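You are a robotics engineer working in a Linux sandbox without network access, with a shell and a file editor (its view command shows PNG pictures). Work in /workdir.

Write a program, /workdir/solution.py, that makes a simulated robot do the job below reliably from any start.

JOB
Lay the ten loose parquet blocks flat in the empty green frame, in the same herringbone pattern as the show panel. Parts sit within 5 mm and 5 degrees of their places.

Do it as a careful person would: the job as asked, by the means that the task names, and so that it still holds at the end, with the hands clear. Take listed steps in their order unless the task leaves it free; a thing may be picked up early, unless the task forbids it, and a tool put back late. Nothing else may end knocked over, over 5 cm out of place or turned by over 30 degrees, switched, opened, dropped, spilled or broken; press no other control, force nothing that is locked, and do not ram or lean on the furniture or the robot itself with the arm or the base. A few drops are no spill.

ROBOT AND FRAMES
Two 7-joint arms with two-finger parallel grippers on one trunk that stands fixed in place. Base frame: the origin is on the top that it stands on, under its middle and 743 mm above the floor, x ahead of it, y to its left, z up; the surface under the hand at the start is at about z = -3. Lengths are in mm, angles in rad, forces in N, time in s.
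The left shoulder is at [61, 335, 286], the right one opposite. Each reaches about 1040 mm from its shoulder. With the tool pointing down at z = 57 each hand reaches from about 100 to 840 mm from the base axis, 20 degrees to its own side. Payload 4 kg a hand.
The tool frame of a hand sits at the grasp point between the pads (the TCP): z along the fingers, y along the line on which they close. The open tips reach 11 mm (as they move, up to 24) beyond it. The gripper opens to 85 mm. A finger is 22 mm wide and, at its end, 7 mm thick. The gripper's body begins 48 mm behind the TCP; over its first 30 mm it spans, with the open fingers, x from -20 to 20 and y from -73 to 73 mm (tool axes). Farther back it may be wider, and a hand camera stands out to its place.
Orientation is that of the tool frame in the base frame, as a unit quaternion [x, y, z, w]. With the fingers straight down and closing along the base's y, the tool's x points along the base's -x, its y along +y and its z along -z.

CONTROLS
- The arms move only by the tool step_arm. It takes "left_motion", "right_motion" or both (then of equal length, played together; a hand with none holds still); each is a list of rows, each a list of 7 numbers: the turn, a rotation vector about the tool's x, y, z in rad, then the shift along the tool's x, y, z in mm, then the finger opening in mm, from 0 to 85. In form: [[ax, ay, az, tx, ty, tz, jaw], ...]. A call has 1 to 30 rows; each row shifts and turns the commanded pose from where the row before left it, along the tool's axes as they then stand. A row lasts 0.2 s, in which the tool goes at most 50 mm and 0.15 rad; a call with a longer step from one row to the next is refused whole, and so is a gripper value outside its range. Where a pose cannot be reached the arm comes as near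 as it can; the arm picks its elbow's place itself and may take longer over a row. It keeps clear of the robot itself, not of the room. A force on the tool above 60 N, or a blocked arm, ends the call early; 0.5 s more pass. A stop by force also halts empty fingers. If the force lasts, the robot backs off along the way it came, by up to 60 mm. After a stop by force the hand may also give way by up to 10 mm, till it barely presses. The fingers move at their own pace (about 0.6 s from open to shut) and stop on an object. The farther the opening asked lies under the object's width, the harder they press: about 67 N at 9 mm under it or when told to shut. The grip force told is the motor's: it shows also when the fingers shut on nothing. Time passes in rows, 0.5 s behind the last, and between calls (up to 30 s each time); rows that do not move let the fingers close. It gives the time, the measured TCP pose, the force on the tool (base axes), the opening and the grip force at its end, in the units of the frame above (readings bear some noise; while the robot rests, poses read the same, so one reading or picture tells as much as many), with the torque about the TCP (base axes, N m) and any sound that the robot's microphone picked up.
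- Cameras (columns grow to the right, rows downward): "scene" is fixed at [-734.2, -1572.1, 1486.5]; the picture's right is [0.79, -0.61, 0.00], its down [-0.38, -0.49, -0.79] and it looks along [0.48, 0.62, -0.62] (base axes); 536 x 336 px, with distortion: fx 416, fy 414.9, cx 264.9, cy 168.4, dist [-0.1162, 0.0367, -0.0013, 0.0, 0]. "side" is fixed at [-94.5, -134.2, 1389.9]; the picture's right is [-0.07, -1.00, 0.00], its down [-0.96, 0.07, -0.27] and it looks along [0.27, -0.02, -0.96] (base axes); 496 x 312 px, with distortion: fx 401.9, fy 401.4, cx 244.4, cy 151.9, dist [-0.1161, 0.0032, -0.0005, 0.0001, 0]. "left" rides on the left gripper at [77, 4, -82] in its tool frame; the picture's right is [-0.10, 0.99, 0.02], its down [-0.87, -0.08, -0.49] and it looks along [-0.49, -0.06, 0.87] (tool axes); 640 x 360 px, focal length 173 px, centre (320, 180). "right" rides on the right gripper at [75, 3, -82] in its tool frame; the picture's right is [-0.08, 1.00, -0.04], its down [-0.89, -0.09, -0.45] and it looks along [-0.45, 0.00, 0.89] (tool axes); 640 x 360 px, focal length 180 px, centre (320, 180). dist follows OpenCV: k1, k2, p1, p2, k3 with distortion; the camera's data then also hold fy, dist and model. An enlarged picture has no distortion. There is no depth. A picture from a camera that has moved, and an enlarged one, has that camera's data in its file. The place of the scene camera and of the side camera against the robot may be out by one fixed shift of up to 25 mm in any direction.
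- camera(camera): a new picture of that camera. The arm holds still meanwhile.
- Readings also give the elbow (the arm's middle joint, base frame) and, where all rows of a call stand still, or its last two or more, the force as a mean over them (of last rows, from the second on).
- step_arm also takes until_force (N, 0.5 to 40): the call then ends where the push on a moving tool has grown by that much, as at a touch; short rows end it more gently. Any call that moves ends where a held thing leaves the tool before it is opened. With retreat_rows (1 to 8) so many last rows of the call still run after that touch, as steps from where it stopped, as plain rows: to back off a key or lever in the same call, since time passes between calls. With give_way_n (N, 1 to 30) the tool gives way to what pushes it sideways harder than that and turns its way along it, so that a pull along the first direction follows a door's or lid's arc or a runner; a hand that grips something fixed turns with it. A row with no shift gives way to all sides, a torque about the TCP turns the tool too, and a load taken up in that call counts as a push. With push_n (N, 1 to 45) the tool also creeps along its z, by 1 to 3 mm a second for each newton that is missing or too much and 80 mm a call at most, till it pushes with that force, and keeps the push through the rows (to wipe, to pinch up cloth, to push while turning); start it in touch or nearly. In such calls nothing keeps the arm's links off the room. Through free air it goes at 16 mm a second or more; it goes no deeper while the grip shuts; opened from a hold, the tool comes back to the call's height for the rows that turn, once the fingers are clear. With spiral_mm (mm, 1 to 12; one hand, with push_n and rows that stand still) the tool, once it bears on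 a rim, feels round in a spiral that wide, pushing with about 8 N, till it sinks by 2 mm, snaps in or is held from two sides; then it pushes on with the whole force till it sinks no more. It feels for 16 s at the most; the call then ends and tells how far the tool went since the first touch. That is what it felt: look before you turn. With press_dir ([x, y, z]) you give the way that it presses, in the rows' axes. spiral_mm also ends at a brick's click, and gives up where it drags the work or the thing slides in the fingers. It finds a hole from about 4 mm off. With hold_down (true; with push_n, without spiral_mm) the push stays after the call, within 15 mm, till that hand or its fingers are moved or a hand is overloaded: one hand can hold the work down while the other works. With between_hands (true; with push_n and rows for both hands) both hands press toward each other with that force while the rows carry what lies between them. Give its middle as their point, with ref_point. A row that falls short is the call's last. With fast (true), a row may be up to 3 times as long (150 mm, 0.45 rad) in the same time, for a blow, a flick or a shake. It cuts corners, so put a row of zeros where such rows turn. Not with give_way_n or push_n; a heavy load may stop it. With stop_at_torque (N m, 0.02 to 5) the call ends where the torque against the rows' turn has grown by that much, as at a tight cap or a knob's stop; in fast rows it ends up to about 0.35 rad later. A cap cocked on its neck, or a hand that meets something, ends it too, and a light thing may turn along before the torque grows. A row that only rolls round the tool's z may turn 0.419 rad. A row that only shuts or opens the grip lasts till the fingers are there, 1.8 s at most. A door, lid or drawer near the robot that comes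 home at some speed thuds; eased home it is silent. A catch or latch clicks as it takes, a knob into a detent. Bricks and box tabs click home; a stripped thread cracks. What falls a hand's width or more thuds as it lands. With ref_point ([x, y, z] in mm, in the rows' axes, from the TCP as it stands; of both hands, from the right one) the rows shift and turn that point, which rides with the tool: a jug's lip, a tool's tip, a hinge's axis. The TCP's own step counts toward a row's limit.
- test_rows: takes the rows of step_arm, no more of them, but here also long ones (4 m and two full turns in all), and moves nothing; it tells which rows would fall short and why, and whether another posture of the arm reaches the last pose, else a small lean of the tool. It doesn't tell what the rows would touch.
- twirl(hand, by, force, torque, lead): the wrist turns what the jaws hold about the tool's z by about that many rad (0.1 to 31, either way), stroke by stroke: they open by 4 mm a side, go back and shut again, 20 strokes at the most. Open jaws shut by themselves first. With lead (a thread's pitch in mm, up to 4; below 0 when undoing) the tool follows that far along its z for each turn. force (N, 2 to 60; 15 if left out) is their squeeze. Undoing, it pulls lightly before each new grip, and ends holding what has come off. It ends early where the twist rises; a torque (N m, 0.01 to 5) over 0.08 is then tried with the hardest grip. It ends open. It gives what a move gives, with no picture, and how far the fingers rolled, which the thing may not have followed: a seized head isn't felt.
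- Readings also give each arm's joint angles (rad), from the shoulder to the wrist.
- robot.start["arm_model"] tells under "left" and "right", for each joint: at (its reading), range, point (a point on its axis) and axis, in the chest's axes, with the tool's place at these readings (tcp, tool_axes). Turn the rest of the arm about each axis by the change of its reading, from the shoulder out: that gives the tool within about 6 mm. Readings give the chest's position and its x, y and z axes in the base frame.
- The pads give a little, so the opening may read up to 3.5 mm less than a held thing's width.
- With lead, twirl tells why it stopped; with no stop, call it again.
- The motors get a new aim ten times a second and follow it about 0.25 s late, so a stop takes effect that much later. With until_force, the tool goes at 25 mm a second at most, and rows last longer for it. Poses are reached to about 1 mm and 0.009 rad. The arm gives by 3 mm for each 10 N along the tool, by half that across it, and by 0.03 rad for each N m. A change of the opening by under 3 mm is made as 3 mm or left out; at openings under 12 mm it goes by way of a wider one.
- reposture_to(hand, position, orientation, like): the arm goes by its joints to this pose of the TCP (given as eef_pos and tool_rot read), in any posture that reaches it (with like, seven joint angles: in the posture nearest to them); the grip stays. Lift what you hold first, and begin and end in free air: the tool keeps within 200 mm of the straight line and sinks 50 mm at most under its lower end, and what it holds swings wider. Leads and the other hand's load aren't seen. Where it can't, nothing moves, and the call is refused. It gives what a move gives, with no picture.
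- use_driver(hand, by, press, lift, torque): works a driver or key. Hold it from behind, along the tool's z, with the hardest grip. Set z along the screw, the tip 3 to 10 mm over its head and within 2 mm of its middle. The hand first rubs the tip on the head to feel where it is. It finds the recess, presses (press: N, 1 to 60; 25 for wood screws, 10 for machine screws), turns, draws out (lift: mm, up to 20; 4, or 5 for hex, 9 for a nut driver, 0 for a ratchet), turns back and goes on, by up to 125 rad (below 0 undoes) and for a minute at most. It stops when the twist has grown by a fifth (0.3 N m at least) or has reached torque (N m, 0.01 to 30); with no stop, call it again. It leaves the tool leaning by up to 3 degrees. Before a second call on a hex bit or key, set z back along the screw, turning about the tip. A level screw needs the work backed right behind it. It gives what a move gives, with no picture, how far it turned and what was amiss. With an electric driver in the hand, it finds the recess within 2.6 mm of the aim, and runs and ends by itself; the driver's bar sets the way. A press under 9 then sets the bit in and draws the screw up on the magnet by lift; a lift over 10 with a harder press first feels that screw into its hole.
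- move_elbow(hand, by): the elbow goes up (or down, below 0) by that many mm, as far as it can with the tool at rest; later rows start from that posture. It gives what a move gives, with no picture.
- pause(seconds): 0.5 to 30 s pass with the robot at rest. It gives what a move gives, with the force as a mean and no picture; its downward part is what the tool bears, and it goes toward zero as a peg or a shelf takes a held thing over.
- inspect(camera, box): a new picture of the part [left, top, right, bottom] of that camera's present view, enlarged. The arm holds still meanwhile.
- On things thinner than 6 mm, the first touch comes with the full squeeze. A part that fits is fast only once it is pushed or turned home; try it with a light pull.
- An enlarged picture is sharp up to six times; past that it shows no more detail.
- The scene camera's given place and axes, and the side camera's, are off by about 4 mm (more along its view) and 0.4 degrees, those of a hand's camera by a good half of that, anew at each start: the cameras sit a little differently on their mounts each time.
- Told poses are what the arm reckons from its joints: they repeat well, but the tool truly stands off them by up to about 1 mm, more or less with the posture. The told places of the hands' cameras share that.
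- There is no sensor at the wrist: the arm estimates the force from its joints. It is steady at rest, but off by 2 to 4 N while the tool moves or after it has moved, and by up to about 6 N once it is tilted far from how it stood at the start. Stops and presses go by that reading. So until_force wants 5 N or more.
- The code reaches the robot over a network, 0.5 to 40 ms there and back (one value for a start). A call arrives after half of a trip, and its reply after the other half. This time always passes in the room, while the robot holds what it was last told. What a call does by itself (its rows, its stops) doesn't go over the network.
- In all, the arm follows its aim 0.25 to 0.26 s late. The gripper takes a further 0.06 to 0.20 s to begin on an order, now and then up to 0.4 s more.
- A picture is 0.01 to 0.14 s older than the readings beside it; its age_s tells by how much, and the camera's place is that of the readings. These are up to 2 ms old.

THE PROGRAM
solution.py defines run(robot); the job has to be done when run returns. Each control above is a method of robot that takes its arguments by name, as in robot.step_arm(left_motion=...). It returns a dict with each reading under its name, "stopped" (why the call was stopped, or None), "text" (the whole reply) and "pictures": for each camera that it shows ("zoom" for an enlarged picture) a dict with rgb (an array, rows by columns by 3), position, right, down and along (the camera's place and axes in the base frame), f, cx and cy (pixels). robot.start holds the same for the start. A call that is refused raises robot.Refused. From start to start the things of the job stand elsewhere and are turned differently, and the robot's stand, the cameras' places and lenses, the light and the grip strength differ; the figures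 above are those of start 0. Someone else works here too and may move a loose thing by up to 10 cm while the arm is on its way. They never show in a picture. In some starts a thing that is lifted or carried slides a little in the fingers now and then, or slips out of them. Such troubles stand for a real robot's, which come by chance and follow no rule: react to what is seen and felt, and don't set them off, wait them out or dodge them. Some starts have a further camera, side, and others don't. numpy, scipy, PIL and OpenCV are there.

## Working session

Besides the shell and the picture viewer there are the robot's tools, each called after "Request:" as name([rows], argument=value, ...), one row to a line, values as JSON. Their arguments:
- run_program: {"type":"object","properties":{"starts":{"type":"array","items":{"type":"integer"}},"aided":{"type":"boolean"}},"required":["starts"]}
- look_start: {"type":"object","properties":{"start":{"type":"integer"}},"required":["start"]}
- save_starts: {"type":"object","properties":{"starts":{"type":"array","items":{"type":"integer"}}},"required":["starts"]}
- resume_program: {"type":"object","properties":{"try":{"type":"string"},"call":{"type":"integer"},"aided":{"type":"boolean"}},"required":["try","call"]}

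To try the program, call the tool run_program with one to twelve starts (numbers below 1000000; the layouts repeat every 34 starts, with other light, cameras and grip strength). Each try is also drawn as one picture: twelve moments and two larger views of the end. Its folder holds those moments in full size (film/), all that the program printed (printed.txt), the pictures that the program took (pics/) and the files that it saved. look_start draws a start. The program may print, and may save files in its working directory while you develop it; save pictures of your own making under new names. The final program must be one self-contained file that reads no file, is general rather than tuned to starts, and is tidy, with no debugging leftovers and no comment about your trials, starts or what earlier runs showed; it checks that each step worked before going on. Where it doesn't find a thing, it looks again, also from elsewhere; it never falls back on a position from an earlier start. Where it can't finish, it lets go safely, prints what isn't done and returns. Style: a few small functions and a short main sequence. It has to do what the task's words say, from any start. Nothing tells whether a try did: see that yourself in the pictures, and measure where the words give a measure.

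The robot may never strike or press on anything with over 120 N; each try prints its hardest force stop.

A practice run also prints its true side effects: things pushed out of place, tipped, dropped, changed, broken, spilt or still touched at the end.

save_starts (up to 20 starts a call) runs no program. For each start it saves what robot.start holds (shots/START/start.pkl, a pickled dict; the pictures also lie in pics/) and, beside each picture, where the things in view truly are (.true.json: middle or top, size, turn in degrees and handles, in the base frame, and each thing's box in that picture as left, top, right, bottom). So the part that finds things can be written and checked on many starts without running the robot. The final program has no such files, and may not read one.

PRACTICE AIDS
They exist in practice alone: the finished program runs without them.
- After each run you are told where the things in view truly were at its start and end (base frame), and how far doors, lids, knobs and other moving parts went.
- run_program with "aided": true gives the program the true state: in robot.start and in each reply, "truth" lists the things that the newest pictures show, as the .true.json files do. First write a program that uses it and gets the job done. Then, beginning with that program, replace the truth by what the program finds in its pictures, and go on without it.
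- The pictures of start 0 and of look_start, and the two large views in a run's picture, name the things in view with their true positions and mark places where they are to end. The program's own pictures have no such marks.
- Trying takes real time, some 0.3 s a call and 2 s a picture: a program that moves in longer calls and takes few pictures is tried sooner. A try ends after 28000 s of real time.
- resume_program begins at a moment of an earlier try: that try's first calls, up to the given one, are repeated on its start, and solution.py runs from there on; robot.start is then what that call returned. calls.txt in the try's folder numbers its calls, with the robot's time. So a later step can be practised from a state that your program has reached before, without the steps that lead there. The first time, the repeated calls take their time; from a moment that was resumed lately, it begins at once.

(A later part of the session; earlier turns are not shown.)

```bash
cd /workdir && cat src/c_arm.py src/d_site.py
```

```text
# ---------------------------------------------------------------- the arms

DOWN = np.diag([-1.0, 1.0, -1.0, 1.0])
TIP_RADIUS = 3.5


def fingertips(opening):
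    """The middles of the four rounded corners at the fingers' ends, in the tool frame."""
    side = opening / 2 + TIP_RADIUS
    return lattice((-7.5, 7.5), (-side, side), [tip_reach(opening) - TIP_RADIUS])


def tip_height(tools, opening):
    """Height of the fingers' lowest point."""
    return moved(tools, fingertips(opening))[..., 2].min(-1) - TIP_RADIUS


class Arm:
    """One arm: its kinematics, its shape and its commands."""

    def __init__(self, robot, name):
        self.robot, self.name, self.reading = robot, name, robot.start
        model = robot.start["arm_model"][name]
        chest = np.array(robot.start["chest position"])
        self.limits = np.array(model["range"]).T + [[0.05], [-0.05]]
        self.limits[0, 3] = 0.25
        self.pivots, self.axes = chest + model["point"], np.array(model["axis"])
        self.tool = pose(chest + model["tcp"], Rotation.from_matrix(np.transpose(model["tool_axes"])).as_rotvec())
        self.tool, self.pivots, self.axes = self.forward(-np.array(model["at"]))
        self.shoulder = self.pivots[1]
        self.aim, self.jaw, self.mount_error, self.held = self.pose, min(self.opening, 85.0), np.eye(4), None
        self.camera = inv(self.pose) @ camera_pose(robot.start["pictures"][name])

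    @property
    def pose(self):
        turn = Rotation.from_quat(self.reading[self.name + "_tool_rot"])
        return pose(self.reading[self.name + "_eef_pos"], turn.as_rotvec())

    @property
    def joints(self):
        return np.array(self.reading[self.name + "_joint angles"])

    @property
    def opening(self):
        return self.reading[self.name + "_opening"]

    def forward(self, joints):
        """Tool pose, joint pivots and joint axes for one posture or a stack of them."""
        chain, pivots, axes = pose(np.zeros(joints.shape[:-1] + (3,))), [], []
        for k, (pivot, axis) in enumerate(zip(self.pivots, self.axes)):
            pivots.append(chain[..., :3, :3] @ pivot + chain[..., :3, 3])
            axes.append(chain[..., :3, :3] @ axis)
            chain = chain @ pose(pivot, joints[..., k, None] * axis) @ pose(-pivot)
        return chain @ self.tool, np.stack(pivots, -2), np.stack(axes, -2)

    def postures(self, tools, swing):
        """Elbow-up postures for these tool poses with the third joint at swing, and which of them exist."""
        wrists = (tools @ inv(self.tool) @ np.append(self.pivots[5], 1))[:, :3]
        heading = np.arctan2(*(wrists - self.shoulder).T[1::-1])
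        joints = np.zeros((len(tools), 7))
        joints[:, 0], joints[:, 1], joints[:, 2], joints[:, 3] = heading * np.sign(self.axes[0, 2]), 0.6, swing, 1.6
        free = [0, 1, 3]
        for _ in range(9):
            _, pivots, axes = self.forward(joints)
            slopes = np.cross(axes[:, free], pivots[:, 5:6] - pivots[:, free])
            step = np.linalg.solve(slopes @ slopes.transpose(0, 2, 1) + 50 * np.eye(3),
                                   slopes @ (wrists - pivots[:, 5])[..., None])[..., 0]
            joints[:, free] += step / np.maximum(1, 2 * np.abs(step).max(1, keepdims=True))
        straight, pivots, _ = self.forward(joints)
        turn = self.tool @ inv(straight) @ tools @ inv(self.tool)
        twist = np.arctan(turn[:, 1, 2] / (turn[:, 0, 2] + 1e-12))
        turn = level(yaw=-twist) @ turn
        joints[:, 4] = twist * np.sign(self.axes[4, 2])
        joints[:, 5] = np.arctan2(turn[:, 0, 2], turn[:, 2, 2])
        joints[:, 6] = np.arctan2(turn[:, 1, 0], turn[:, 1, 1]) * np.sign(self.axes[6, 2])
        within = ((joints > self.limits[0]) & (joints < self.limits[1])).all(1)
        return joints, within & (norm(wrists - pivots[:, 5], axis=1) < 1)

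    def hand_balls(self, opening):
        """The hand as balls (x, y, z, radius) in the tool frame."""
        gap, tip = opening / 2, tip_reach(opening)
        one_side = np.vstack([lattice((-7.5, 0, 7.5), [gap + 3.5], (tip - 3.5, tip - 13, tip - 23), [4.5]),
                              [(0, gap + 10, tip - 44, 20), (0, gap / 2 + 36, -44, 25), (0, 42, -70, 30),
                               (52, 28, -158, 32)]])
        camera = (self.camera @ (0, 0, -12, 1))[:3]
        middle = [(*camera, 29), (0, 0, -75, 30), (0, 0, -112, 46), (0, 0, -165, 52), (0, 0, -215, 54),
                  (0, 0, -265, 58)]
        return np.vstack([one_side, one_side * (1, -1, 1, 1), middle])

    def balls(self, joints, opening, held):
        """Centres and radii of balls that fill the arm, the hand and what it holds, for a stack of postures."""
        tools, pivots, _ = self.forward(joints)
        hand = self.hand_balls(opening)
        if held:
            rims = np.vstack([outline(held.half, z, 8)[0] for z in (-held.half[2], held.half[2])])
            hand = np.vstack([hand, np.c_[moved(held.pose, rims), np.zeros(len(rims))]])
        links = [pivots[:, 3] + share * (pivots[:, end] - pivots[:, 3])
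                 for end, shares in ((1, (0.2, 0.4, 0.6)), (5, (0, 0.2, 0.4, 0.6, 0.8, 1))) for share in shares]
        centres = np.concatenate([moved(tools, hand[:, :3]), np.stack(links, 1)], 1)
        return centres, np.r_[hand[:, 3], np.full(len(links), 60)]

    def rods(self):
        """Upper arm, forearm and hand as they stand now."""
        tool, pivots, _ = self.forward(self.joints)
        return [Rod(pivots[1], pivots[3], 56), Rod(pivots[3], pivots[5], 56), Rod(pivots[5], tool[:3, 3], 85)]

    def base(self):
        """The column that the arm stands on, and its foot plate."""
        x, y = self.pivots[0, :2]
        return [Rod((x, y, 0), (x, y, self.shoulder[2]), 50), Box(level(x, y, 0), np.array([50, 50, 6]))]

    def rows(self, target, stride=35.0, twist=0.14):
        """Rows of step_arm that take the tool straight to this pose."""
        change = inv(self.aim) @ target
        turn, shift = rotvec_of(change), change[:3, 3]
        count = min(int(max(norm(shift) / stride, norm(turn) / twist)) + 1, 30)
        rows = [np.r_[turn / count, shift @ pose(rotvec=turn * k / count)[:3, :3] / count, self.jaw]
                for k in range(count)]
        return {self.name + "_motion": np.round(rows, 6).tolist()}

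    def command(self, control, target, **arguments):
        """Run one control and tell whether it ran to its end."""
        try:
            self.reading = control(**arguments)
        except self.robot.Refused as refusal:
            raise Setback(f"the {self.name} arm refused: {refusal}") from refusal
        arrived = not self.reading["stopped"]
        self.aim = target if arrived else self.pose
        if self.held and self.opening < self.jaw + 5:
            self.held = None
            raise Setback(f"a block slipped out of the {self.name} hand")
        return arrived

    def can_reach(self, target):
        return "every row is in reach" in self.robot.test_rows(**self.rows(target))["text"]

    def move(self, target, **pace):
        if not self.command(self.robot.step_arm, target, **self.rows(target, **pace)):
            raise Setback(f"the {self.name} arm was stopped: {self.reading['stopped']}")

    def feel(self, target, force=6.0, stride=1.5):
        """Move slowly toward the target and tell whether something was touched on the way."""
        way = (target - self.aim)[:3, 3]
        if self.command(self.robot.step_arm, target, **self.rows(target, stride), until_force=force):
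            return False
        self.aim = pose(way * ((self.pose - target)[:3, 3] @ way) / (way @ way)) @ target
        return True

    def rise(self, height):
        self.move(level(z=height) @ self.aim)

    def set_jaw(self, opening):
        self.jaw = float(opening)
        self.move(self.aim)

    def take_posture(self, joints):
        tool = self.forward(joints)[0]
        if not self.command(self.robot.reposture_to, tool, hand=self.name, position=tool[:3, 3].tolist(),
                            orientation=Rotation.from_matrix(tool[:3, :3]).as_quat().tolist(), like=joints.tolist()):
            raise Setback(f"the {self.name} arm was stopped: {self.reading['stopped']}")

    def look(self):
        return View(self.robot.camera(camera=self.name)["pictures"][self.name], self)

    def look_closer(self, view, box):
        """An enlarged view of a box that the present view shows."""
        size = np.array(view.clear.shape[::-1])
        pixels = np.clip(view.project(box.points()), 0, size)
        extent = size * np.clip(((np.ptp(pixels, axis=0) + 24) / size).max(), 1 / 6, 1)
        corner = np.clip((pixels.min(0) + pixels.max(0) - extent) / 2, 0, size - extent)
        reply = self.robot.inspect(camera=self.name, box=np.r_[corner, corner + extent].round().tolist())
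        return View(reply["pictures"]["zoom"], self)


# ---------------------------------------------------------------- what is known of the room

UNSEEN_HEIGHT, CLUTTER_HEIGHT = 310.0, 140.0
POST = [Rod((0, 0, 0), (0, 0, 45), 50), Box(level(-26, 0, 96), np.array([96, 26, 14])),
        Rod((-2, 0, 105), (-258, 0, 905), 22)]


class Site:
    """The arms, the table and the things on it."""

    def __init__(self, robot):
        self.arms = [Arm(robot, name) for name in ("left", "right")]
        self.frame, self.scale = level(), 1.0
        self.panel, self.slots, self.laid, self.loose, self.failures = [], [], [], [], []
        self.plan = self.bare = self.free = self.from_tall = self.from_edge = None

    @property
    def table(self):
        return self.frame[2, 3]

    @property
    def width(self):
        return (PITCH - JOINT) * self.scale

    def frame_part(self, x, y, half, height):
        return Box(self.frame @ pose(np.multiply((x, y, height / 2), self.scale)),
                   np.multiply((*half, height / 2), self.scale))

    def frame_box(self):
        return self.frame_part(0, 0, RIM_OUTER, RIM_HEIGHT)

    def low_things(self):
        (x, y), wall = (RIM_OUTER + RIM_INNER) / 2, (RIM_OUTER - RIM_INNER)[0] / 2
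        parts = [self.frame_part(0, 0, RIM_OUTER, FLOOR_HEIGHT)]
        for side in (-1, 1):
            parts += [self.frame_part(side * x, 0, (wall, RIM_OUTER[1]), RIM_HEIGHT),
                      self.frame_part(0, side * y, (RIM_OUTER[0], wall), RIM_HEIGHT)]
        return parts + self.loose + [slot.carried_by(self.frame) for slot in self.laid]

    def robot_parts(self, arm):
        """The parts of the robot that stand still while this arm moves."""
        return POST + [part for each in self.arms for part in each.base() + (each.rods() if each is not arm else [])]

    def clearances(self, arm, joints, opening, held):
        """For each posture, the room to low things, to tall things, and to what may stand where no table is seen."""
        centres, radii = arm.balls(joints, opening, held)
        height = centres[..., 2] - self.table
        tall = np.min([thing.distance(centres) for thing in self.panel + self.robot_parts(arm)], 0)
        if self.plan is None:
            low = unknown = height - UNSEEN_HEIGHT
        else:
            low = np.min([height] + [thing.distance(centres) for thing in self.low_things()], 0)
            unknown = np.minimum(self.plan.lookup(self.from_edge, centres),
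                                 np.maximum(self.plan.lookup(self.from_tall, centres), height - CLUTTER_HEIGHT))
        return (np.stack([low, tall, unknown], 1) - radii).min(2)

    def study(self, arm):
        """A view from where the hand stands, sorted by material and without the robot."""
        view = arm.look()
        for part in self.robot_parts(arm) + arm.rods()[:2]:
            view.cover(part.points(8))
        view.sort_pixels()
        return view

    def read_panel(self, views):
        foot, size = find_panel(views, self.frame)
        if (inv(self.frame) @ foot)[1, 3] < 0:
            self.frame = self.frame @ level(yaw=np.pi)
        self.panel, self.slots = panel_boxes(foot, size), []
        for column, row, cells, oak in laying_order(read_pattern(views, panel_face(foot, size), size)):
            centre = np.multiply((column * PITCH, row * PITCH, FLOOR_HEIGHT + THICKNESS / 2), self.scale)
            self.slots.append(Block(level(*centre, 0 if oak else np.pi / 2), block_half(cells, self.scale), cells, oak))

    def track_frame(self, views):
        """Measure the frame anew. Returns its pose with the height at which these views see it."""
        box = self.frame_box()
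        seen, agreement = fit_box(views, box, GREEN, (4, 4, 1.5, 0.001, 0.001, 0.02))
        if agreement < 0.45:
            raise Setback("the frame is not where it was")
        change = inv(box.pose) @ seen
        self.frame = self.frame @ level(*change[:2, 3], 0, yaw_of(change))
        return seen @ level(z=-box.half[2])

    def map_table(self, views):
        """Find the loose blocks, the free parts of the table and its edges."""
        for view, box in product(views, self.panel):
            view.cover(box.points(9))
        plan = self.plan = Plan(views, (350, 0), 1000, 3, self.table, self.table + THICKNESS * self.scale)
        standing = self.panel + POST[:2] + [part for arm in self.arms for part in arm.base()]
        known = np.any([plan.inside(thing.points(), 10) for thing in standing + [self.frame_box()]], 0)
        self.bare = plan.table if self.bare is None else self.bare | plan.table
        self.from_edge = plan.signed_depth(plan.inside(plan.points[plan.thick(self.bare, 30) | known]))
        self.loose = []
        for block in plan.blocks(self.from_edge > 0, self.scale):
            block.pose, agreement = fit_box(views, block, WARM, (4, 4, 0.1, 1e-4, 1e-4, 0.1), (3, 2))
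            if agreement > 0.5:
                self.loose.append(block)
                known |= plan.inside(block.points(), 10)
        self.free = plan.depth(~plan.thick(~plan.table & ~known, 12))
        self.from_tall = plan.signed_depth(~plan.thick(~self.bare & ~known, 30))


def laying_order(pieces):
    """The pieces in such an order that each one can be pushed toward the first corner against those before it."""
    def rests_on(piece, other):
        reach = sum(np.array((cells, 1) if oak else (1, cells)) for _, _, cells, oak in (piece, other)) / 2
        return other is not piece and (np.abs(np.subtract(piece[:2], other[:2]) - 0.25) < reach).all()

    order, left = [], list(pieces)
    while left:
        order.append(min(left, key=lambda piece: (sum(rests_on(piece, other) for other in left), sum(piece[:2]))))
        left.remove(order[-1])
    return order
```

```bash
cd /workdir && cat src/e_plan.py src/f_work.py src/z_dev.py
```

```text
# ---------------------------------------------------------------- planning

HOVER, FINGER_PLAY, GRIP_HEIGHT = 58.0, 15.0, 13.5
WANTED_ROOM, NEEDED_ROOM = np.array([12.0, 25.0, 15.0]), np.array([1.5, 6.0, -200.0])
ROOM_COSTS, RELAY_COST = np.array([0.3, 0.2, 0.04]), 6.0
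PARKED = (0.2, -0.05, 0.0, 0.9, 0.0, 1.9)
HALF_TURNS = level(yaw=(0, np.pi))


def waypoints(arm, start, goal):
    """Postures that a route may pass: the direct way at several heights, and upright ones all about."""
    direct = np.linspace(start, goal, 5)
    lifted = (level(z=(0, 40, 120, 220, 330))[:, None] @ arm.forward(direct)[0]).reshape(-1, 4, 4)
    above, exist = arm.postures(lifted, np.tile(direct[:, 2], 5))
    headings, radii = RANDOM.uniform(-2.4, 2.4, 120), RANDOM.uniform(250, 700, 120)
    spots = level(*arm.shoulder[:2], RANDOM.choice((110, 110, 250, 400), 120), headings) @ level(radii) @ DOWN
    about = arm.postures(spots, 0.0)[0]
    about[:, 6] = np.clip(RANDOM.choice(direct[:, 6], 120) + RANDOM.normal(0, 0.5, 120), *arm.limits[:, 6])
    return np.vstack([above[exist], about[((about >= arm.limits[0]) & (about <= arm.limits[1])).all(1)]])


def route(site, arm, goal, wanted):
    """Postures that lead to the goal with this much room to everything, or None."""
    ends = np.array([arm.joints, goal])
    room_at_ends = site.clearances(arm, ends, arm.opening, arm.held)

    def clear(joints):
        away = np.abs(joints[:, None] - ends).max(2, keepdims=True)
        asked = np.minimum(wanted, (room_at_ends + away * (50, 30, 0)).min(1)) - (1, 1, 10)
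        return (site.clearances(arm, joints, arm.opening, arm.held) >= asked).all(1)

    nodes = waypoints(arm, *ends)
    nodes = np.vstack([ends, nodes[clear(nodes)]])
    spans = np.abs(nodes[:, None] - nodes).max(2)
    costs = spans + 0.4 + bool(arm.held) * arm.forward(nodes)[0][:, 2, 3] / 100
    checked = set()
    for _ in range(150):
        path, onward = [0], dijkstra(costs, indices=1, return_predecessors=True)[1]
        while path[-1] not in (1, -9999):
            path.append(onward[path[-1]])
        if path[-1] != 1:
            break
        for a, b in set(zip(path, path[1:])) - checked:
            if not all(clear(np.linspace(nodes[a], nodes[b], int(spans[a, b] / step) + 3)).all()
                       for step in (0.2, 0.025)):
                costs[a, b] = costs[b, a] = np.inf
                break
            checked.add((a, b))
        else:
            return nodes[path]
    return None


def travel(site, arm, goal):
    """Take the arm to this posture, with the other one parked."""
    for other in site.arms:
        if other is not arm and other.pose[2, 3] < 550:
            follow_route(site, other, np.r_[PARKED, np.clip(other.joints[6], -2.1, 2.1)])
    follow_route(site, arm, goal)


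def follow_route(site, arm, goal):
    for wanted in (WANTED_ROOM, (WANTED_ROOM + NEEDED_ROOM) / 2):
        path = route(site, arm, goal, wanted)
        if path is not None:
            for start, end in zip(path, path[1:]):
                for joints in np.linspace(start, end, int(np.abs(end - start)[:6].max() / 1.1) + 2)[1:]:
                    arm.take_posture(joints)
            return
    raise Setback(f"no clear way was found for the {arm.name} arm")


def rate(site, arm, tools, opening, held=None):
    """How awkward it is to come down to each tool pose (infinite if it can't be done), and the posture above it."""
    best, hovers = np.full(len(tools), np.inf), np.zeros((len(tools), 7))
    for swing in (0.0, -0.5, 0.5):
        (low, low_exists), (high, high_exists) = (arm.postures(level(z=z) @ tools, swing) for z in (0, HOVER))
        open_ = np.flatnonzero(low_exists & high_exists & (np.abs(high - low).max(1) < 0.7) & (best > 3))
        if not len(open_):
            continue
        way = np.linspace(low[open_], high[open_], 3)
        room = np.min([site.clearances(arm, joints, opening, held) for joints in way], 0)
        slack = np.minimum(way - arm.limits[0], arm.limits[1] - way).min(0)
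        cost = np.maximum(WANTED_ROOM - room, 0) @ ROOM_COSTS + 5 * np.maximum(0.2 - slack, 0).sum(1) + abs(swing)
        better = (room >= NEEDED_ROOM).all(1) & (cost < best[open_])
        best[open_[better]], hovers[open_[better]] = cost[better], high[open_[better]]
    for failed_arm, failed in site.failures:
        there = norm((tools - failed)[:, :2, 3], axis=1) < 45
        alike = (failed_arm is arm) & (norm(rotvec_of(inv(failed) @ tools), axis=1) < 0.15)
        best += there * (1.5 + 6 * alike)
    return best, hovers


def grips_on(site, block):
    """Tool poses in a block's own frame from which the fingers take it by its upper part, and their costs."""
    turns = np.arange(0, 6, np.pi / 2 if block.cells == 1 else np.pi)
    shifts = np.unique(np.array([-12, 0, 12]) * (block.cells - 1))
    turn, lean, tilt, shift = lattice(turns, np.linspace(-0.72, 0.72, 9), np.linspace(-0.2, 0.2, 5), shifts).T
    turned = level(yaw=turn) @ pose(rotvec=np.outer(tilt, (1, 0, 0))) @ pose(rotvec=np.outer(lean, (0, 1, 0))) @ DOWN
    tips = moved(turned, fingertips(site.width)).reshape(-1, 2, 2, 3).mean(2)
    weights = np.exp(-tips[..., 2:] / 5)
    x, y, _ = ((tips * weights).sum(1) / weights.sum(1)).T
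    height = GRIP_HEIGHT * site.scale - np.abs(tilt) * site.width - block.half[2]
    grips = level(shift - x, -y, height - tip_height(turned, site.width)) @ turned
    return grips, 3 * np.abs(lean) + 4 * lean ** 2 + 25 * np.abs(tilt) + np.abs(shift) / 15


def laying_costs(site, arm, slot, grips):
    """For each grip and either way round: how awkward it is to lay a block in the slot, and the posture above it."""
    heights = tip_height(grips, site.width) + slot.half[2]
    tools = site.frame @ slot.pose @ HALF_TURNS @ (level(z=2 * slot.half[2] - heights + 6) @ grips)[:, None]
    costs, hovers = rate(site, arm, tools.reshape(-1, 4, 4), site.width)
    unfit = (heights < 10.5 * site.scale) | (np.abs(grips[:, 2, 1]) > 0.05)
    return np.where(unfit[:, None], np.inf, costs.reshape(-1, 2)), hovers.reshape(-1, 2, 7)


def choose_pick(site, slot):
    """The easiest arm, block, grip and posture above it for filling this slot."""
    grips, grip_costs = grips_on(site, slot)
    best, choice = np.inf, None
    for arm in site.arms:
        onward = np.minimum(laying_costs(site, arm, slot, grips)[0].min(1), RELAY_COST + 2)
        for block in (block for block in site.loose if block.kind == slot.kind):
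            costs, hovers = rate(site, arm, block.pose @ grips, site.width + FINGER_PLAY)
            costs += grip_costs + onward + 0.1 * np.abs(hovers - arm.joints).max(1)
            if costs.min() < best:
                best, choice = costs.min(), (arm, block, grips[costs.argmin()], hovers[costs.argmin()])
    if choice is None:
        raise Setback("no block of the kind that comes next is seen within reach")
    return choice


def free_spots(site, block):
    """Poses on the table where this block can lie with room all round."""
    x, y, yaw = lattice(range(100, 700, 30), range(-600, 601, 30), np.arange(12) * np.pi / 6).T
    spots = level(x, y, site.table + block.half[2], yaw)
    points = moved(spots, lattice(np.linspace(-1, 1, 7), (-1, 0, 1), [-1]) * block.half)
    things = site.low_things() + site.panel + POST
    room = np.min([site.plan.lookup(site.free, points)] + [thing.distance(points) for thing in things], (0, 2))
    return RANDOM.permutation(spots[room > 25])[:500]


def choose_spot(site, arm, slot):
    """A free spot for the held block from where it is easy to take to the slot, and the posture above it."""
    spots = free_spots(site, slot)
    costs, hovers = rate(site, arm, level(z=12) @ spots @ inv(arm.held.pose), site.width + FINGER_PLAY, arm.held)
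    spots, hovers, costs = (values[np.isfinite(costs)] for values in (spots, hovers, costs))
    if not len(spots):
        raise Setback("there is no free spot within reach")
    grips, grip_costs = grips_on(site, slot)
    onward = np.full(len(spots), 30.0)
    for taker in site.arms:
        laying = laying_costs(site, taker, slot, grips)[0].min(1) + grip_costs
        for k in np.argsort(laying)[:2]:
            onward = np.minimum(onward, laying[k] + rate(site, taker, spots @ grips[k], site.width + FINGER_PLAY)[0])
    best = np.argmin(costs + onward + 0.3 * np.abs(hovers - arm.joints).max(1))
    return spots[best], hovers[best]


# ---------------------------------------------------------------- the work

LOOKOUTS = ((340, 170, 400), (330, 400, 420), (480, 100, 370), (220, 80, 400))


def look_around(site, attempt):
    """Views all round from above the table. Yields each one while the hand still stands there."""
    x, y, z = LOOKOUTS[attempt % len(LOOKOUTS)]
    for arm in sorted(site.arms, key=lambda arm: arm.pose[2, 3]):
        joints = arm.postures(level([x], np.copysign(y, arm.shoulder[1]), z) @ DOWN, 0.0)[0][0]
        joints[6] = np.copysign(2.1, arm.joints[6])
        travel(site, arm, joints)
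        yield site.study(arm)
        for _ in range(2):
            arm.move(arm.aim @ level(yaw=-joints[6] * np.sign(arm.axes[6, 2])), twist=0.4)
            yield site.study(arm)


def get_bearings(site, attempt):
    """Find the frame, the pattern and the blocks."""
    views, closer = [], []
    for view in look_around(site, attempt):
        views.append(view)
        site.frame, site.scale = find_frame(views)
        closer.append(view.arm.look_closer(view, site.frame_box()))
    for pictures in (views, closer):
        site.frame, site.scale = calibrate(pictures, site.arms, site.frame, site.scale)
    site.read_panel(views)
    site.map_table(views)


def feel_height(site):
    """Touch the frame's floor, to tie the heights that the cameras see to the fingertips."""
    x, y, yaw = lattice((-70, 0, 70), (-30, 0, 30), np.arange(4) * np.pi / 2).T
    floor = FLOOR_HEIGHT * site.scale
    tools = site.frame @ level(x, y, floor + tip_reach(site.width) + 14, yaw) @ DOWN
    rated = [(arm, *rate(site, arm, tools, site.width)) for arm in site.arms]
    arm, costs, hovers = min(rated, key=lambda option: option[1].min() + option[0].pose[2, 3] / 1000)
    best = np.argmin(costs + np.hypot(x, y) / 100)
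    if np.isinf(costs[best]):
        raise Setback("the frame is out of reach")
    travel(site, arm, hovers[best])
    arm.set_jaw(site.width)
    arm.move(tools[best])
    if not arm.feel(level(z=-26) @ tools[best], force=7):
        raise Setback("the floor of the frame was not felt")
    error = level(z=tip_height(arm.pose, site.width) - site.table - floor)
    print("DEV height error", error[2, 3])
    site.frame = error @ site.frame
    site.loose, site.panel = ([box.carried_by(error) for box in boxes] for boxes in (site.loose, site.panel))
    for each in site.arms:
        each.mount_error = inv(error @ each.camera) @ each.camera @ each.mount_error
    arm.rise(HOVER)


def measure_held(arm, view):
    """Find how the block sits between the pads."""
    about = arm.pose @ pose(arm.held.centre)
    rest = pose(-arm.held.centre) @ arm.held.pose
    x, agreement = fit_edges([view], arm.held.half, WARM, lambda x, _: about @ nudge(x) @ rest,
                             (6, 0.7, 3, 0.006, 0.1, 0.006), (12, 6, 3, 2))
    print("DEV held", x[:3], x[3:] * 57.3, round(agreement, 2))
    arm.held.pose = inv(arm.pose) @ about @ nudge(x) @ rest
    view.cover(arm.held.carried_by(arm.pose).points())


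def between_pads(block):
    """The block, given in the tool frame, as it comes to sit when the pads close on it."""
    axis = max((sign * block.pose[:3, k] for sign in (-1, 1) for k in range(3)), key=lambda axis: axis[1])
    return block.carried_by(pose(block.centre * (1, 0, 1), np.cross(axis, (0, 1, 0))) @ pose(-block.centre))


def pick(site, arm, block, grip, hover):
    site.failures.append((arm, block.pose @ grip))
    travel(site, arm, hover)
    arm.set_jaw(site.width + FINGER_PLAY)
    view = arm.look()
    seen, agreement = fit_box([view], block, WARM, (6, 6, 0.3, 1e-4, 1e-4, 0.1))
    print("DEV pick", arm.name, block.kind, block.centre, (inv(block.pose) @ seen)[:3, 3], round(agreement, 2), "lean", grip[:2, 2], "shift", grip[0, 3].round())
    if agreement < 0.7:
        raise Setback("a block is not where it was")
    block.pose = seen
    tool = block.pose @ grip
    if block.cells == 1 and grain_runs_across(arm.look_closer(view, block), block):
        block.pose = block.pose @ level(yaw=np.pi / 2)
    if not arm.can_reach(tool):
        raise Setback("a block is out of reach")
    arm.move(level(z=22) @ tool)
    if arm.feel(tool, force=10, stride=5):
        raise Setback("the fingers met something beside a block")
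    arm.set_jaw(site.width - 15)
    if abs(arm.opening - site.width + 1) > 4:
        raise Setback("the fingers missed a block")
    site.failures.pop()
    site.loose.remove(block)
    arm.held = between_pads(block.carried_by(inv(arm.pose)))
    arm.rise(HOVER)
    measure_held(arm, arm.look())


def let_go(arm):
    arm.held = None
    arm.set_jaw(min(arm.opening + 9, 85))


def set_aside(site, arm, slot):
    """Put the held block down on the table, to take it anew."""
    spot, hover = choose_spot(site, arm, slot)
    print("DEV aside", spot[:2, 3])
    site.failures.append((arm, spot @ inv(arm.held.pose)))
    travel(site, arm, hover)
    measure_held(arm, arm.look())
    tool = spot @ inv(arm.held.pose)
    arm.move(level(z=30) @ tool)
    if arm.feel(level(z=5) @ tool, force=10, stride=5) or not arm.feel(level(z=-7) @ tool):
        raise Setback("the table was not felt where a block was to be put down")
    site.failures.pop()
    site.loose.append(replace(arm.held, pose=spot))
    let_go(arm)
    arm.rise(HOVER)


def ease_in(site, arm, slot, seated):
    """Lower the held block a little off its slot, and slide it up against its neighbours.

    Where it is the last of a line, it has to be slid while it is still above the rim.
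    """
    axes, thickness = site.frame[:3, :3], 2 * slot.half[2]
    offset = np.array([4.0, 4.0, thickness + 5])

    def push(axis, limit, expected, relief):
        arm.move(pose(axes @ offset) @ seated)
        offset[axis] = limit
        for force in (5.5, 8.0):
            touched = arm.feel(pose(axes @ offset) @ seated, force, stride=1.2)
            reached = (arm.pose - seated)[:3, 3] @ axes[:, axis]
            print("DEV  push", axis, touched, round(reached, 1), "of", round(expected, 1), arm.reading[arm.name + "_force"])
            if reached < expected:
                offset[axis] = reached + relief
                return
        raise Setback("something is in the way of a block")

    last = slot.points()[:, :2].max(0) > (RIM_INNER - PITCH / 2) * site.scale
    if last.any():
        above_rim = (RIM_HEIGHT - FLOOR_HEIGHT) * site.scale + 2.5
        push(2, above_rim, above_rim + 2, 0.0)
    for axis in np.flatnonzero(last):
        push(axis, -6.5, 2.0, 0.6)
    tips_on_top = slot.half[2] - tip_height(inv(arm.held.pose), site.width)
    push(2, -1.0, tips_on_top + 2.5, 1.2)
    for axis in np.flatnonzero(~last):
        push(axis, -6.5, 2.0, 0.4)
    arm.move(pose(axes @ offset) @ seated)


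def press_home(site, arm, slot):
    """Press on the laid block with the fingertips, and feel that it lies at the right height."""
    top = slot.carried_by(site.frame).points()[:, 2].max()
    arm.rise(top + 16 - tip_height(arm.aim, arm.jaw))
    arm.set_jaw(24)
    arm.feel(level(z=top - 6 - tip_height(arm.aim, arm.jaw)) @ arm.aim, force=8, stride=2.5)
    error = tip_height(arm.pose, arm.jaw) - top
    print("DEV  press", round(error, 1))
    arm.rise(HOVER / 2)
    if abs(error) > 3:
        raise Setback("a block does not lie flat in the frame")


def lay(site, arm, slot):
    """Lay the held block in the slot. Returns False if that can't be done with the present grip."""
    costs, hovers = (values[0] for values in laying_costs(site, arm, slot, inv(arm.held.pose)[None]))
    best = np.argmin(costs + 0.3 * np.abs(hovers - arm.joints).max(1))
    print("DEV lay", slot.centre, costs, "tips", (tip_height(inv(arm.held.pose), site.width) + slot.half[2]).round(1))
    if np.isinf(costs[best]):
        return False
    travel(site, arm, hovers[best])
    view = arm.look()
    measure_held(arm, view)
    seated = site.track_frame([view]) @ slot.pose @ HALF_TURNS[best] @ inv(arm.held.pose)
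    site.failures.append((arm, seated))
    if not arm.can_reach(seated):
        return False
    ease_in(site, arm, slot, seated)
    site.failures.pop()
    let_go(arm)
    press_home(site, arm, slot)
    site.laid.append(slot)
    return True


def lift_hands(site, height):
    for arm in site.arms:
        lacking = height - tip_height(arm.pose, arm.opening)
        if lacking > 0:
            if not arm.held and arm.jaw < arm.opening - 3:
                let_go(arm)
            arm.rise(lacking)


def take_stock(site, slot, attempt):
    """Free the hands and see anew where everything is."""
    lift_hands(site, site.table + 70)
    for arm in site.arms:
        if arm.held:
            set_aside(site, arm, slot)
    views = list(look_around(site, attempt))
    site.track_frame(views)
    site.map_table(views)
    print("DEV loose", len(site.loose), "laid", len(site.laid))


def fill(site, slot):
    """Get a block into the slot, by way of the table where one grip won't do."""
    setbacks, in_doubt = 0, False
    for _ in range(12):
        try:
            if in_doubt:
                take_stock(site, slot, setbacks - 1)
            in_doubt = False
            arm, *rest = choose_pick(site, slot)
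            pick(site, arm, *rest)
            if lay(site, arm, slot):
                return
            set_aside(site, arm, slot)
        except Setback as setback:
            print(f"Trying again: {setback}")
            setbacks, in_doubt = setbacks + 1, True
            if setbacks > 3:
                break
    raise Setback("a block could not be laid")


def run(robot):
    site = Site(robot)
    try:
        lift_hands(site, UNSEEN_HEIGHT + 50)
        get_bearings(site, 0)
        print("DEV loose", len(site.loose), site.frame[:3, 3], site.scale)
        feel_height(site)
        for slot in site.slots:
            fill(site, slot)
        list(look_around(site, 0))
        print("DEV done")
    except Setback as setback:
        print(f"Not done: {setback}")


import pickle, time as _time
class _Rec:
    def __init__(s, robot):
        s.r = robot; s.start = robot.start; s.Refused = robot.Refused; s.log = [('start', {}, robot.start)]
    def __getattr__(s, name):
        def call(**kw):
            try: out = getattr(s.r, name)(**kw)
            except s.r.Refused as e:
                s.log.append((name, kw, str(e))); raise
            s.log.append((name, kw, out)); return out
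        return call
_run = run
_lines = []
def run(robot):
    global print
    rec = _Rec(robot); real = print
    np.set_printoptions(precision=2, suppress=True, linewidth=200)
    def print(*a): _lines.append(f'[{len(rec.log)-1}] ' + ' '.join(str(x) for x in a))
    try: _run(rec)
    except Exception:
        import traceback; print(traceback.format_exc()); real('CRASH')
    finally:
        print('cpu', round(_time.process_time()))
        for n, k, o in rec.log:
            if isinstance(o, dict):
                for p in o.get('pictures', {}).values(): p['rgb'] = cv2.imencode('.png', p['rgb'])[1]
        pickle.dump(rec.log, open('log.pkl', 'wb')); open('out.txt', 'w').write('\n'.join(_lines) + '\n')
```

```bash
cd /workdir && cat dv.py lg.py tr.py mont.py t11.py t12.py; ls runs
```

```text
import time,sys,glob,pickle
exec(''.join(open(f).read() for f in sorted(glob.glob('/workdir/src/[a-y]_*.py'))))
from lg import load
from mont import mont
np.set_printoptions(precision=2,suppress=True,linewidth=200)
class R:pass
class Log:
    def __init__(s,name):
        s.L=load(name);s.r=R();s.r.start=s.L[0][2];s.site=Site(s.r);s.pics=[i for i,e in enumerate(s.L) if e[0] in('camera','inspect')]
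    def seek(s,i):
        rd=[o for n,k,o in s.L[:i+1] if isinstance(o,dict) and 'left_eef_pos' in o][-1]
        for a in s.site.arms:a.reading=rd;a.aim=a.pose
    def view(s,i,study=False):
        s.seek(i);n,k,o=s.L[i];h=k['camera'];p=list(o['pictures'].values())[0];s.r.camera=lambda camera:{'pictures':{h:p}}
        a=s.site.arms[h=='right'];v=s.site.study(a) if study else a.look();v.raw=p['rgb'];v.i=i;return v
    def truth(s,i):return s.L[i][2].get('truth',[])
    def thing(s,name,i):return [t for j in range(i+1) if isinstance(s.L[j][2],dict) for t in s.truth(j) if name in t['name']][-1]
def draw(v,half,P,z=1):
    im=cv2.resize(v.raw[...,::-1],None,fx=z,fy=z,interpolation=cv2.INTER_CUBIC)
    pts,n,_=top_edges(v,half,P,WARM)
    for p in v.project(moved(P,pts)):cv2.circle(im,tuple((((p+.5)*z-.5)*16).round().astype(int)),16,(0,0,255),-1,cv2.LINE_AA,4)
    return im
import pickle,cv2,numpy as np
def load(name):
    L=pickle.load(open(f'/workdir/runs/{name}/log.pkl','rb'))
    for n,k,o in L:
        if isinstance(o,dict):
            for p in o.get('pictures',{}).values():
                if p['rgb'].ndim<3:p['rgb']=cv2.imdecode(p['rgb'],1)
    return L
import json,glob,pickle
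def truth(s):
    T={}
    for f in glob.glob(f'/workdir/shots/{s}/pics/*.true.json'):
        for t in json.load(open(f))['things']:
            T[(t['name'],tuple(t['centre']))]=t
    return list(T.values())
def start(s): return pickle.load(open(f'/workdir/shots/{s}/start.pkl','rb'))
import sys,cv2,numpy as np
def mont(files,out,cols=2,scale=1.0):
    ims=[cv2.imread(f) if isinstance(f,str) else f for f in files]
    h=max(i.shape[0] for i in ims);w=max(i.shape[1] for i in ims)
    T=[]
    for f,i in zip(files,ims):
        t=np.zeros((h,w,3),np.uint8);t[:i.shape[0],:i.shape[1]]=i
        if scale!=1: t=cv2.resize(t,None,fx=scale,fy=scale,interpolation=cv2.INTER_AREA if scale<1 else cv2.INTER_CUBIC)
        if isinstance(f,str): cv2.putText(t,f.split('/')[-1][:-4],(3,14),0,0.5,(0,255,255),1)
        T.append(t)
    while len(T)%cols:T.append(np.zeros_like(T[0]))
    cv2.imwrite(out,np.vstack([np.hstack(T[i:i+cols]) for i in range(0,len(T),cols)]))
if __name__=='__main__': mont(sys.argv[4:],sys.argv[1],int(sys.argv[2]),float(sys.argv[3]))
import time,sys,glob,pickle
exec(''.join(open(f).read() for f in sorted(glob.glob('src/[a-y]_*.py'))))
from tr import *
from mont import mont
np.set_printoptions(precision=2,suppress=True,linewidth=200)
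class R:pass
out=[]
fb=fit_box
def fit_box(v,b,*a):
    p,q=fb(v,b,*a)
    if isinstance(b,Block):
        t=min([t for t in T if 'block' in t['name']],key=lambda t:norm(t['centre']-b.centre))
        ok=(('smoked' not in t['name'])==b.oak) and ['square','short','long'][b.cells-1] in t['name']
        print(f"{norm((t['centre']-p[:3,3])[:2]):.0f}/{(np.degrees(yaw_of(p))-t['yaw']+45)%90-45:.0f}/{q:.2f}"+('' if ok else '!!'),end=' ')
    return p,q
for s in (3,4,5,10,12,14,16,21,24,27,28,33):
    T=truth(s);t0=time.time();r=R();r.start=start(s);site=Site(r);V=[]
    for h,rd,p in pickle.load(open(f'runs/005_start{s}/log.pkl','rb')):
        for a in site.arms:a.reading=rd
        r.camera=lambda camera:{'pictures':{h:p}}
        V.append(site.study(site.arms[h=='right']))
    g=lambda n:[t for t in T if n in t['name']][0]
    site.frame,site.scale=calibrate(V,site.arms,*find_frame(V));site.read_panel(V);P=site.panel[0]
    print(s,site.frame[:2,3]-g('frame')['centre'][:2],P.centre[:2]-g('panel')['centre'][:2],round((np.degrees(yaw_of(P.pose))-g('panel')['yaw']+180)%360-180,1),round(P.half[0]*2-g('panel')['size'][0],1),end=' ')
    site.map_table(V);print(len(site.loose),round(time.time()-t0,1));M=site.plan
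    im=np.zeros(M.table.shape+(3,),np.uint8);im[site.from_edge>0]=60;im[M.table]=(200,120,60);im[M.solid]=(0,0,150);im[M.solid&M.oak]=(0,200,255);im[site.from_tall<0]//=2;im[abs(site.from_edge)<4]=(0,255,0)
    for b in site.loose:cv2.polylines(im,[cv2.convexHull(((b.points()[:,:2]-M.corner)/M.step)[:,::-1].round().astype(np.int32))],True,(255,255,255))
    for t in T:
        if 'block' in t['name'] and min(norm(t['centre']-b.centre) for b in site.loose)>15:
            c=(np.array(t['centre'][:2])-M.corner)/3;out.append(cv2.getRectSubPix(im,(70,70),(c[1],c[0])))
            for v in V:out.append(cv2.getRectSubPix(v.rgb[...,::-1].astype(np.uint8)//(2-v.clear[...,None]),(70,70),tuple(np.clip(v.project(np.array([t['centre']]))[0],-99,999))))
print([(s.centre[:2]/48/site.scale+(2.5,1.5)).round(1).tolist() for s in site.slots])
mont(out,'v/m.png',7,2)
exec(open('dv.py').read())
for s in (0,7,21):
    G=Log(f'009_start{s}');S=G.site;V=[G.view(i,True) for i in G.pics[:12:2]];Z=[G.view(i) for i in G.pics[1:12:2]];t=G.thing('frame',22)
    print(s,t['centre'],t['foot_top_z'],t['size'][0]/324.4)
    S.frame,S.scale=find_frame(V);print('  ',S.frame[:3,3],S.scale)
    for W in (V,V,Z,Z,Z):
        S.frame,S.scale=calibrate(W,S.arms,S.frame,S.scale);print('  ',S.frame[:3,3],round(S.scale,4),*[np.r_[a.mount_error[:3,3],rotvec_of(a.mount_error)*1e3] for a in S.arms])
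    b=S.frame_box()
    if s==0:mont([draw(v,b.half,b.pose) for v in Z],'v/m.png',3,1)
003_start0
004_start0
005_start10
005_start12
005_start14
005_start16
005_start21
005_start24
005_start27
005_start28
005_start3
005_start33
005_start4
005_start5
006_start0
006_start1
006_start11
006_start13
006_start26
006_start7
007_start0
007_start13
007_start7
008_start0
009_start0
009_start21
009_start7
```

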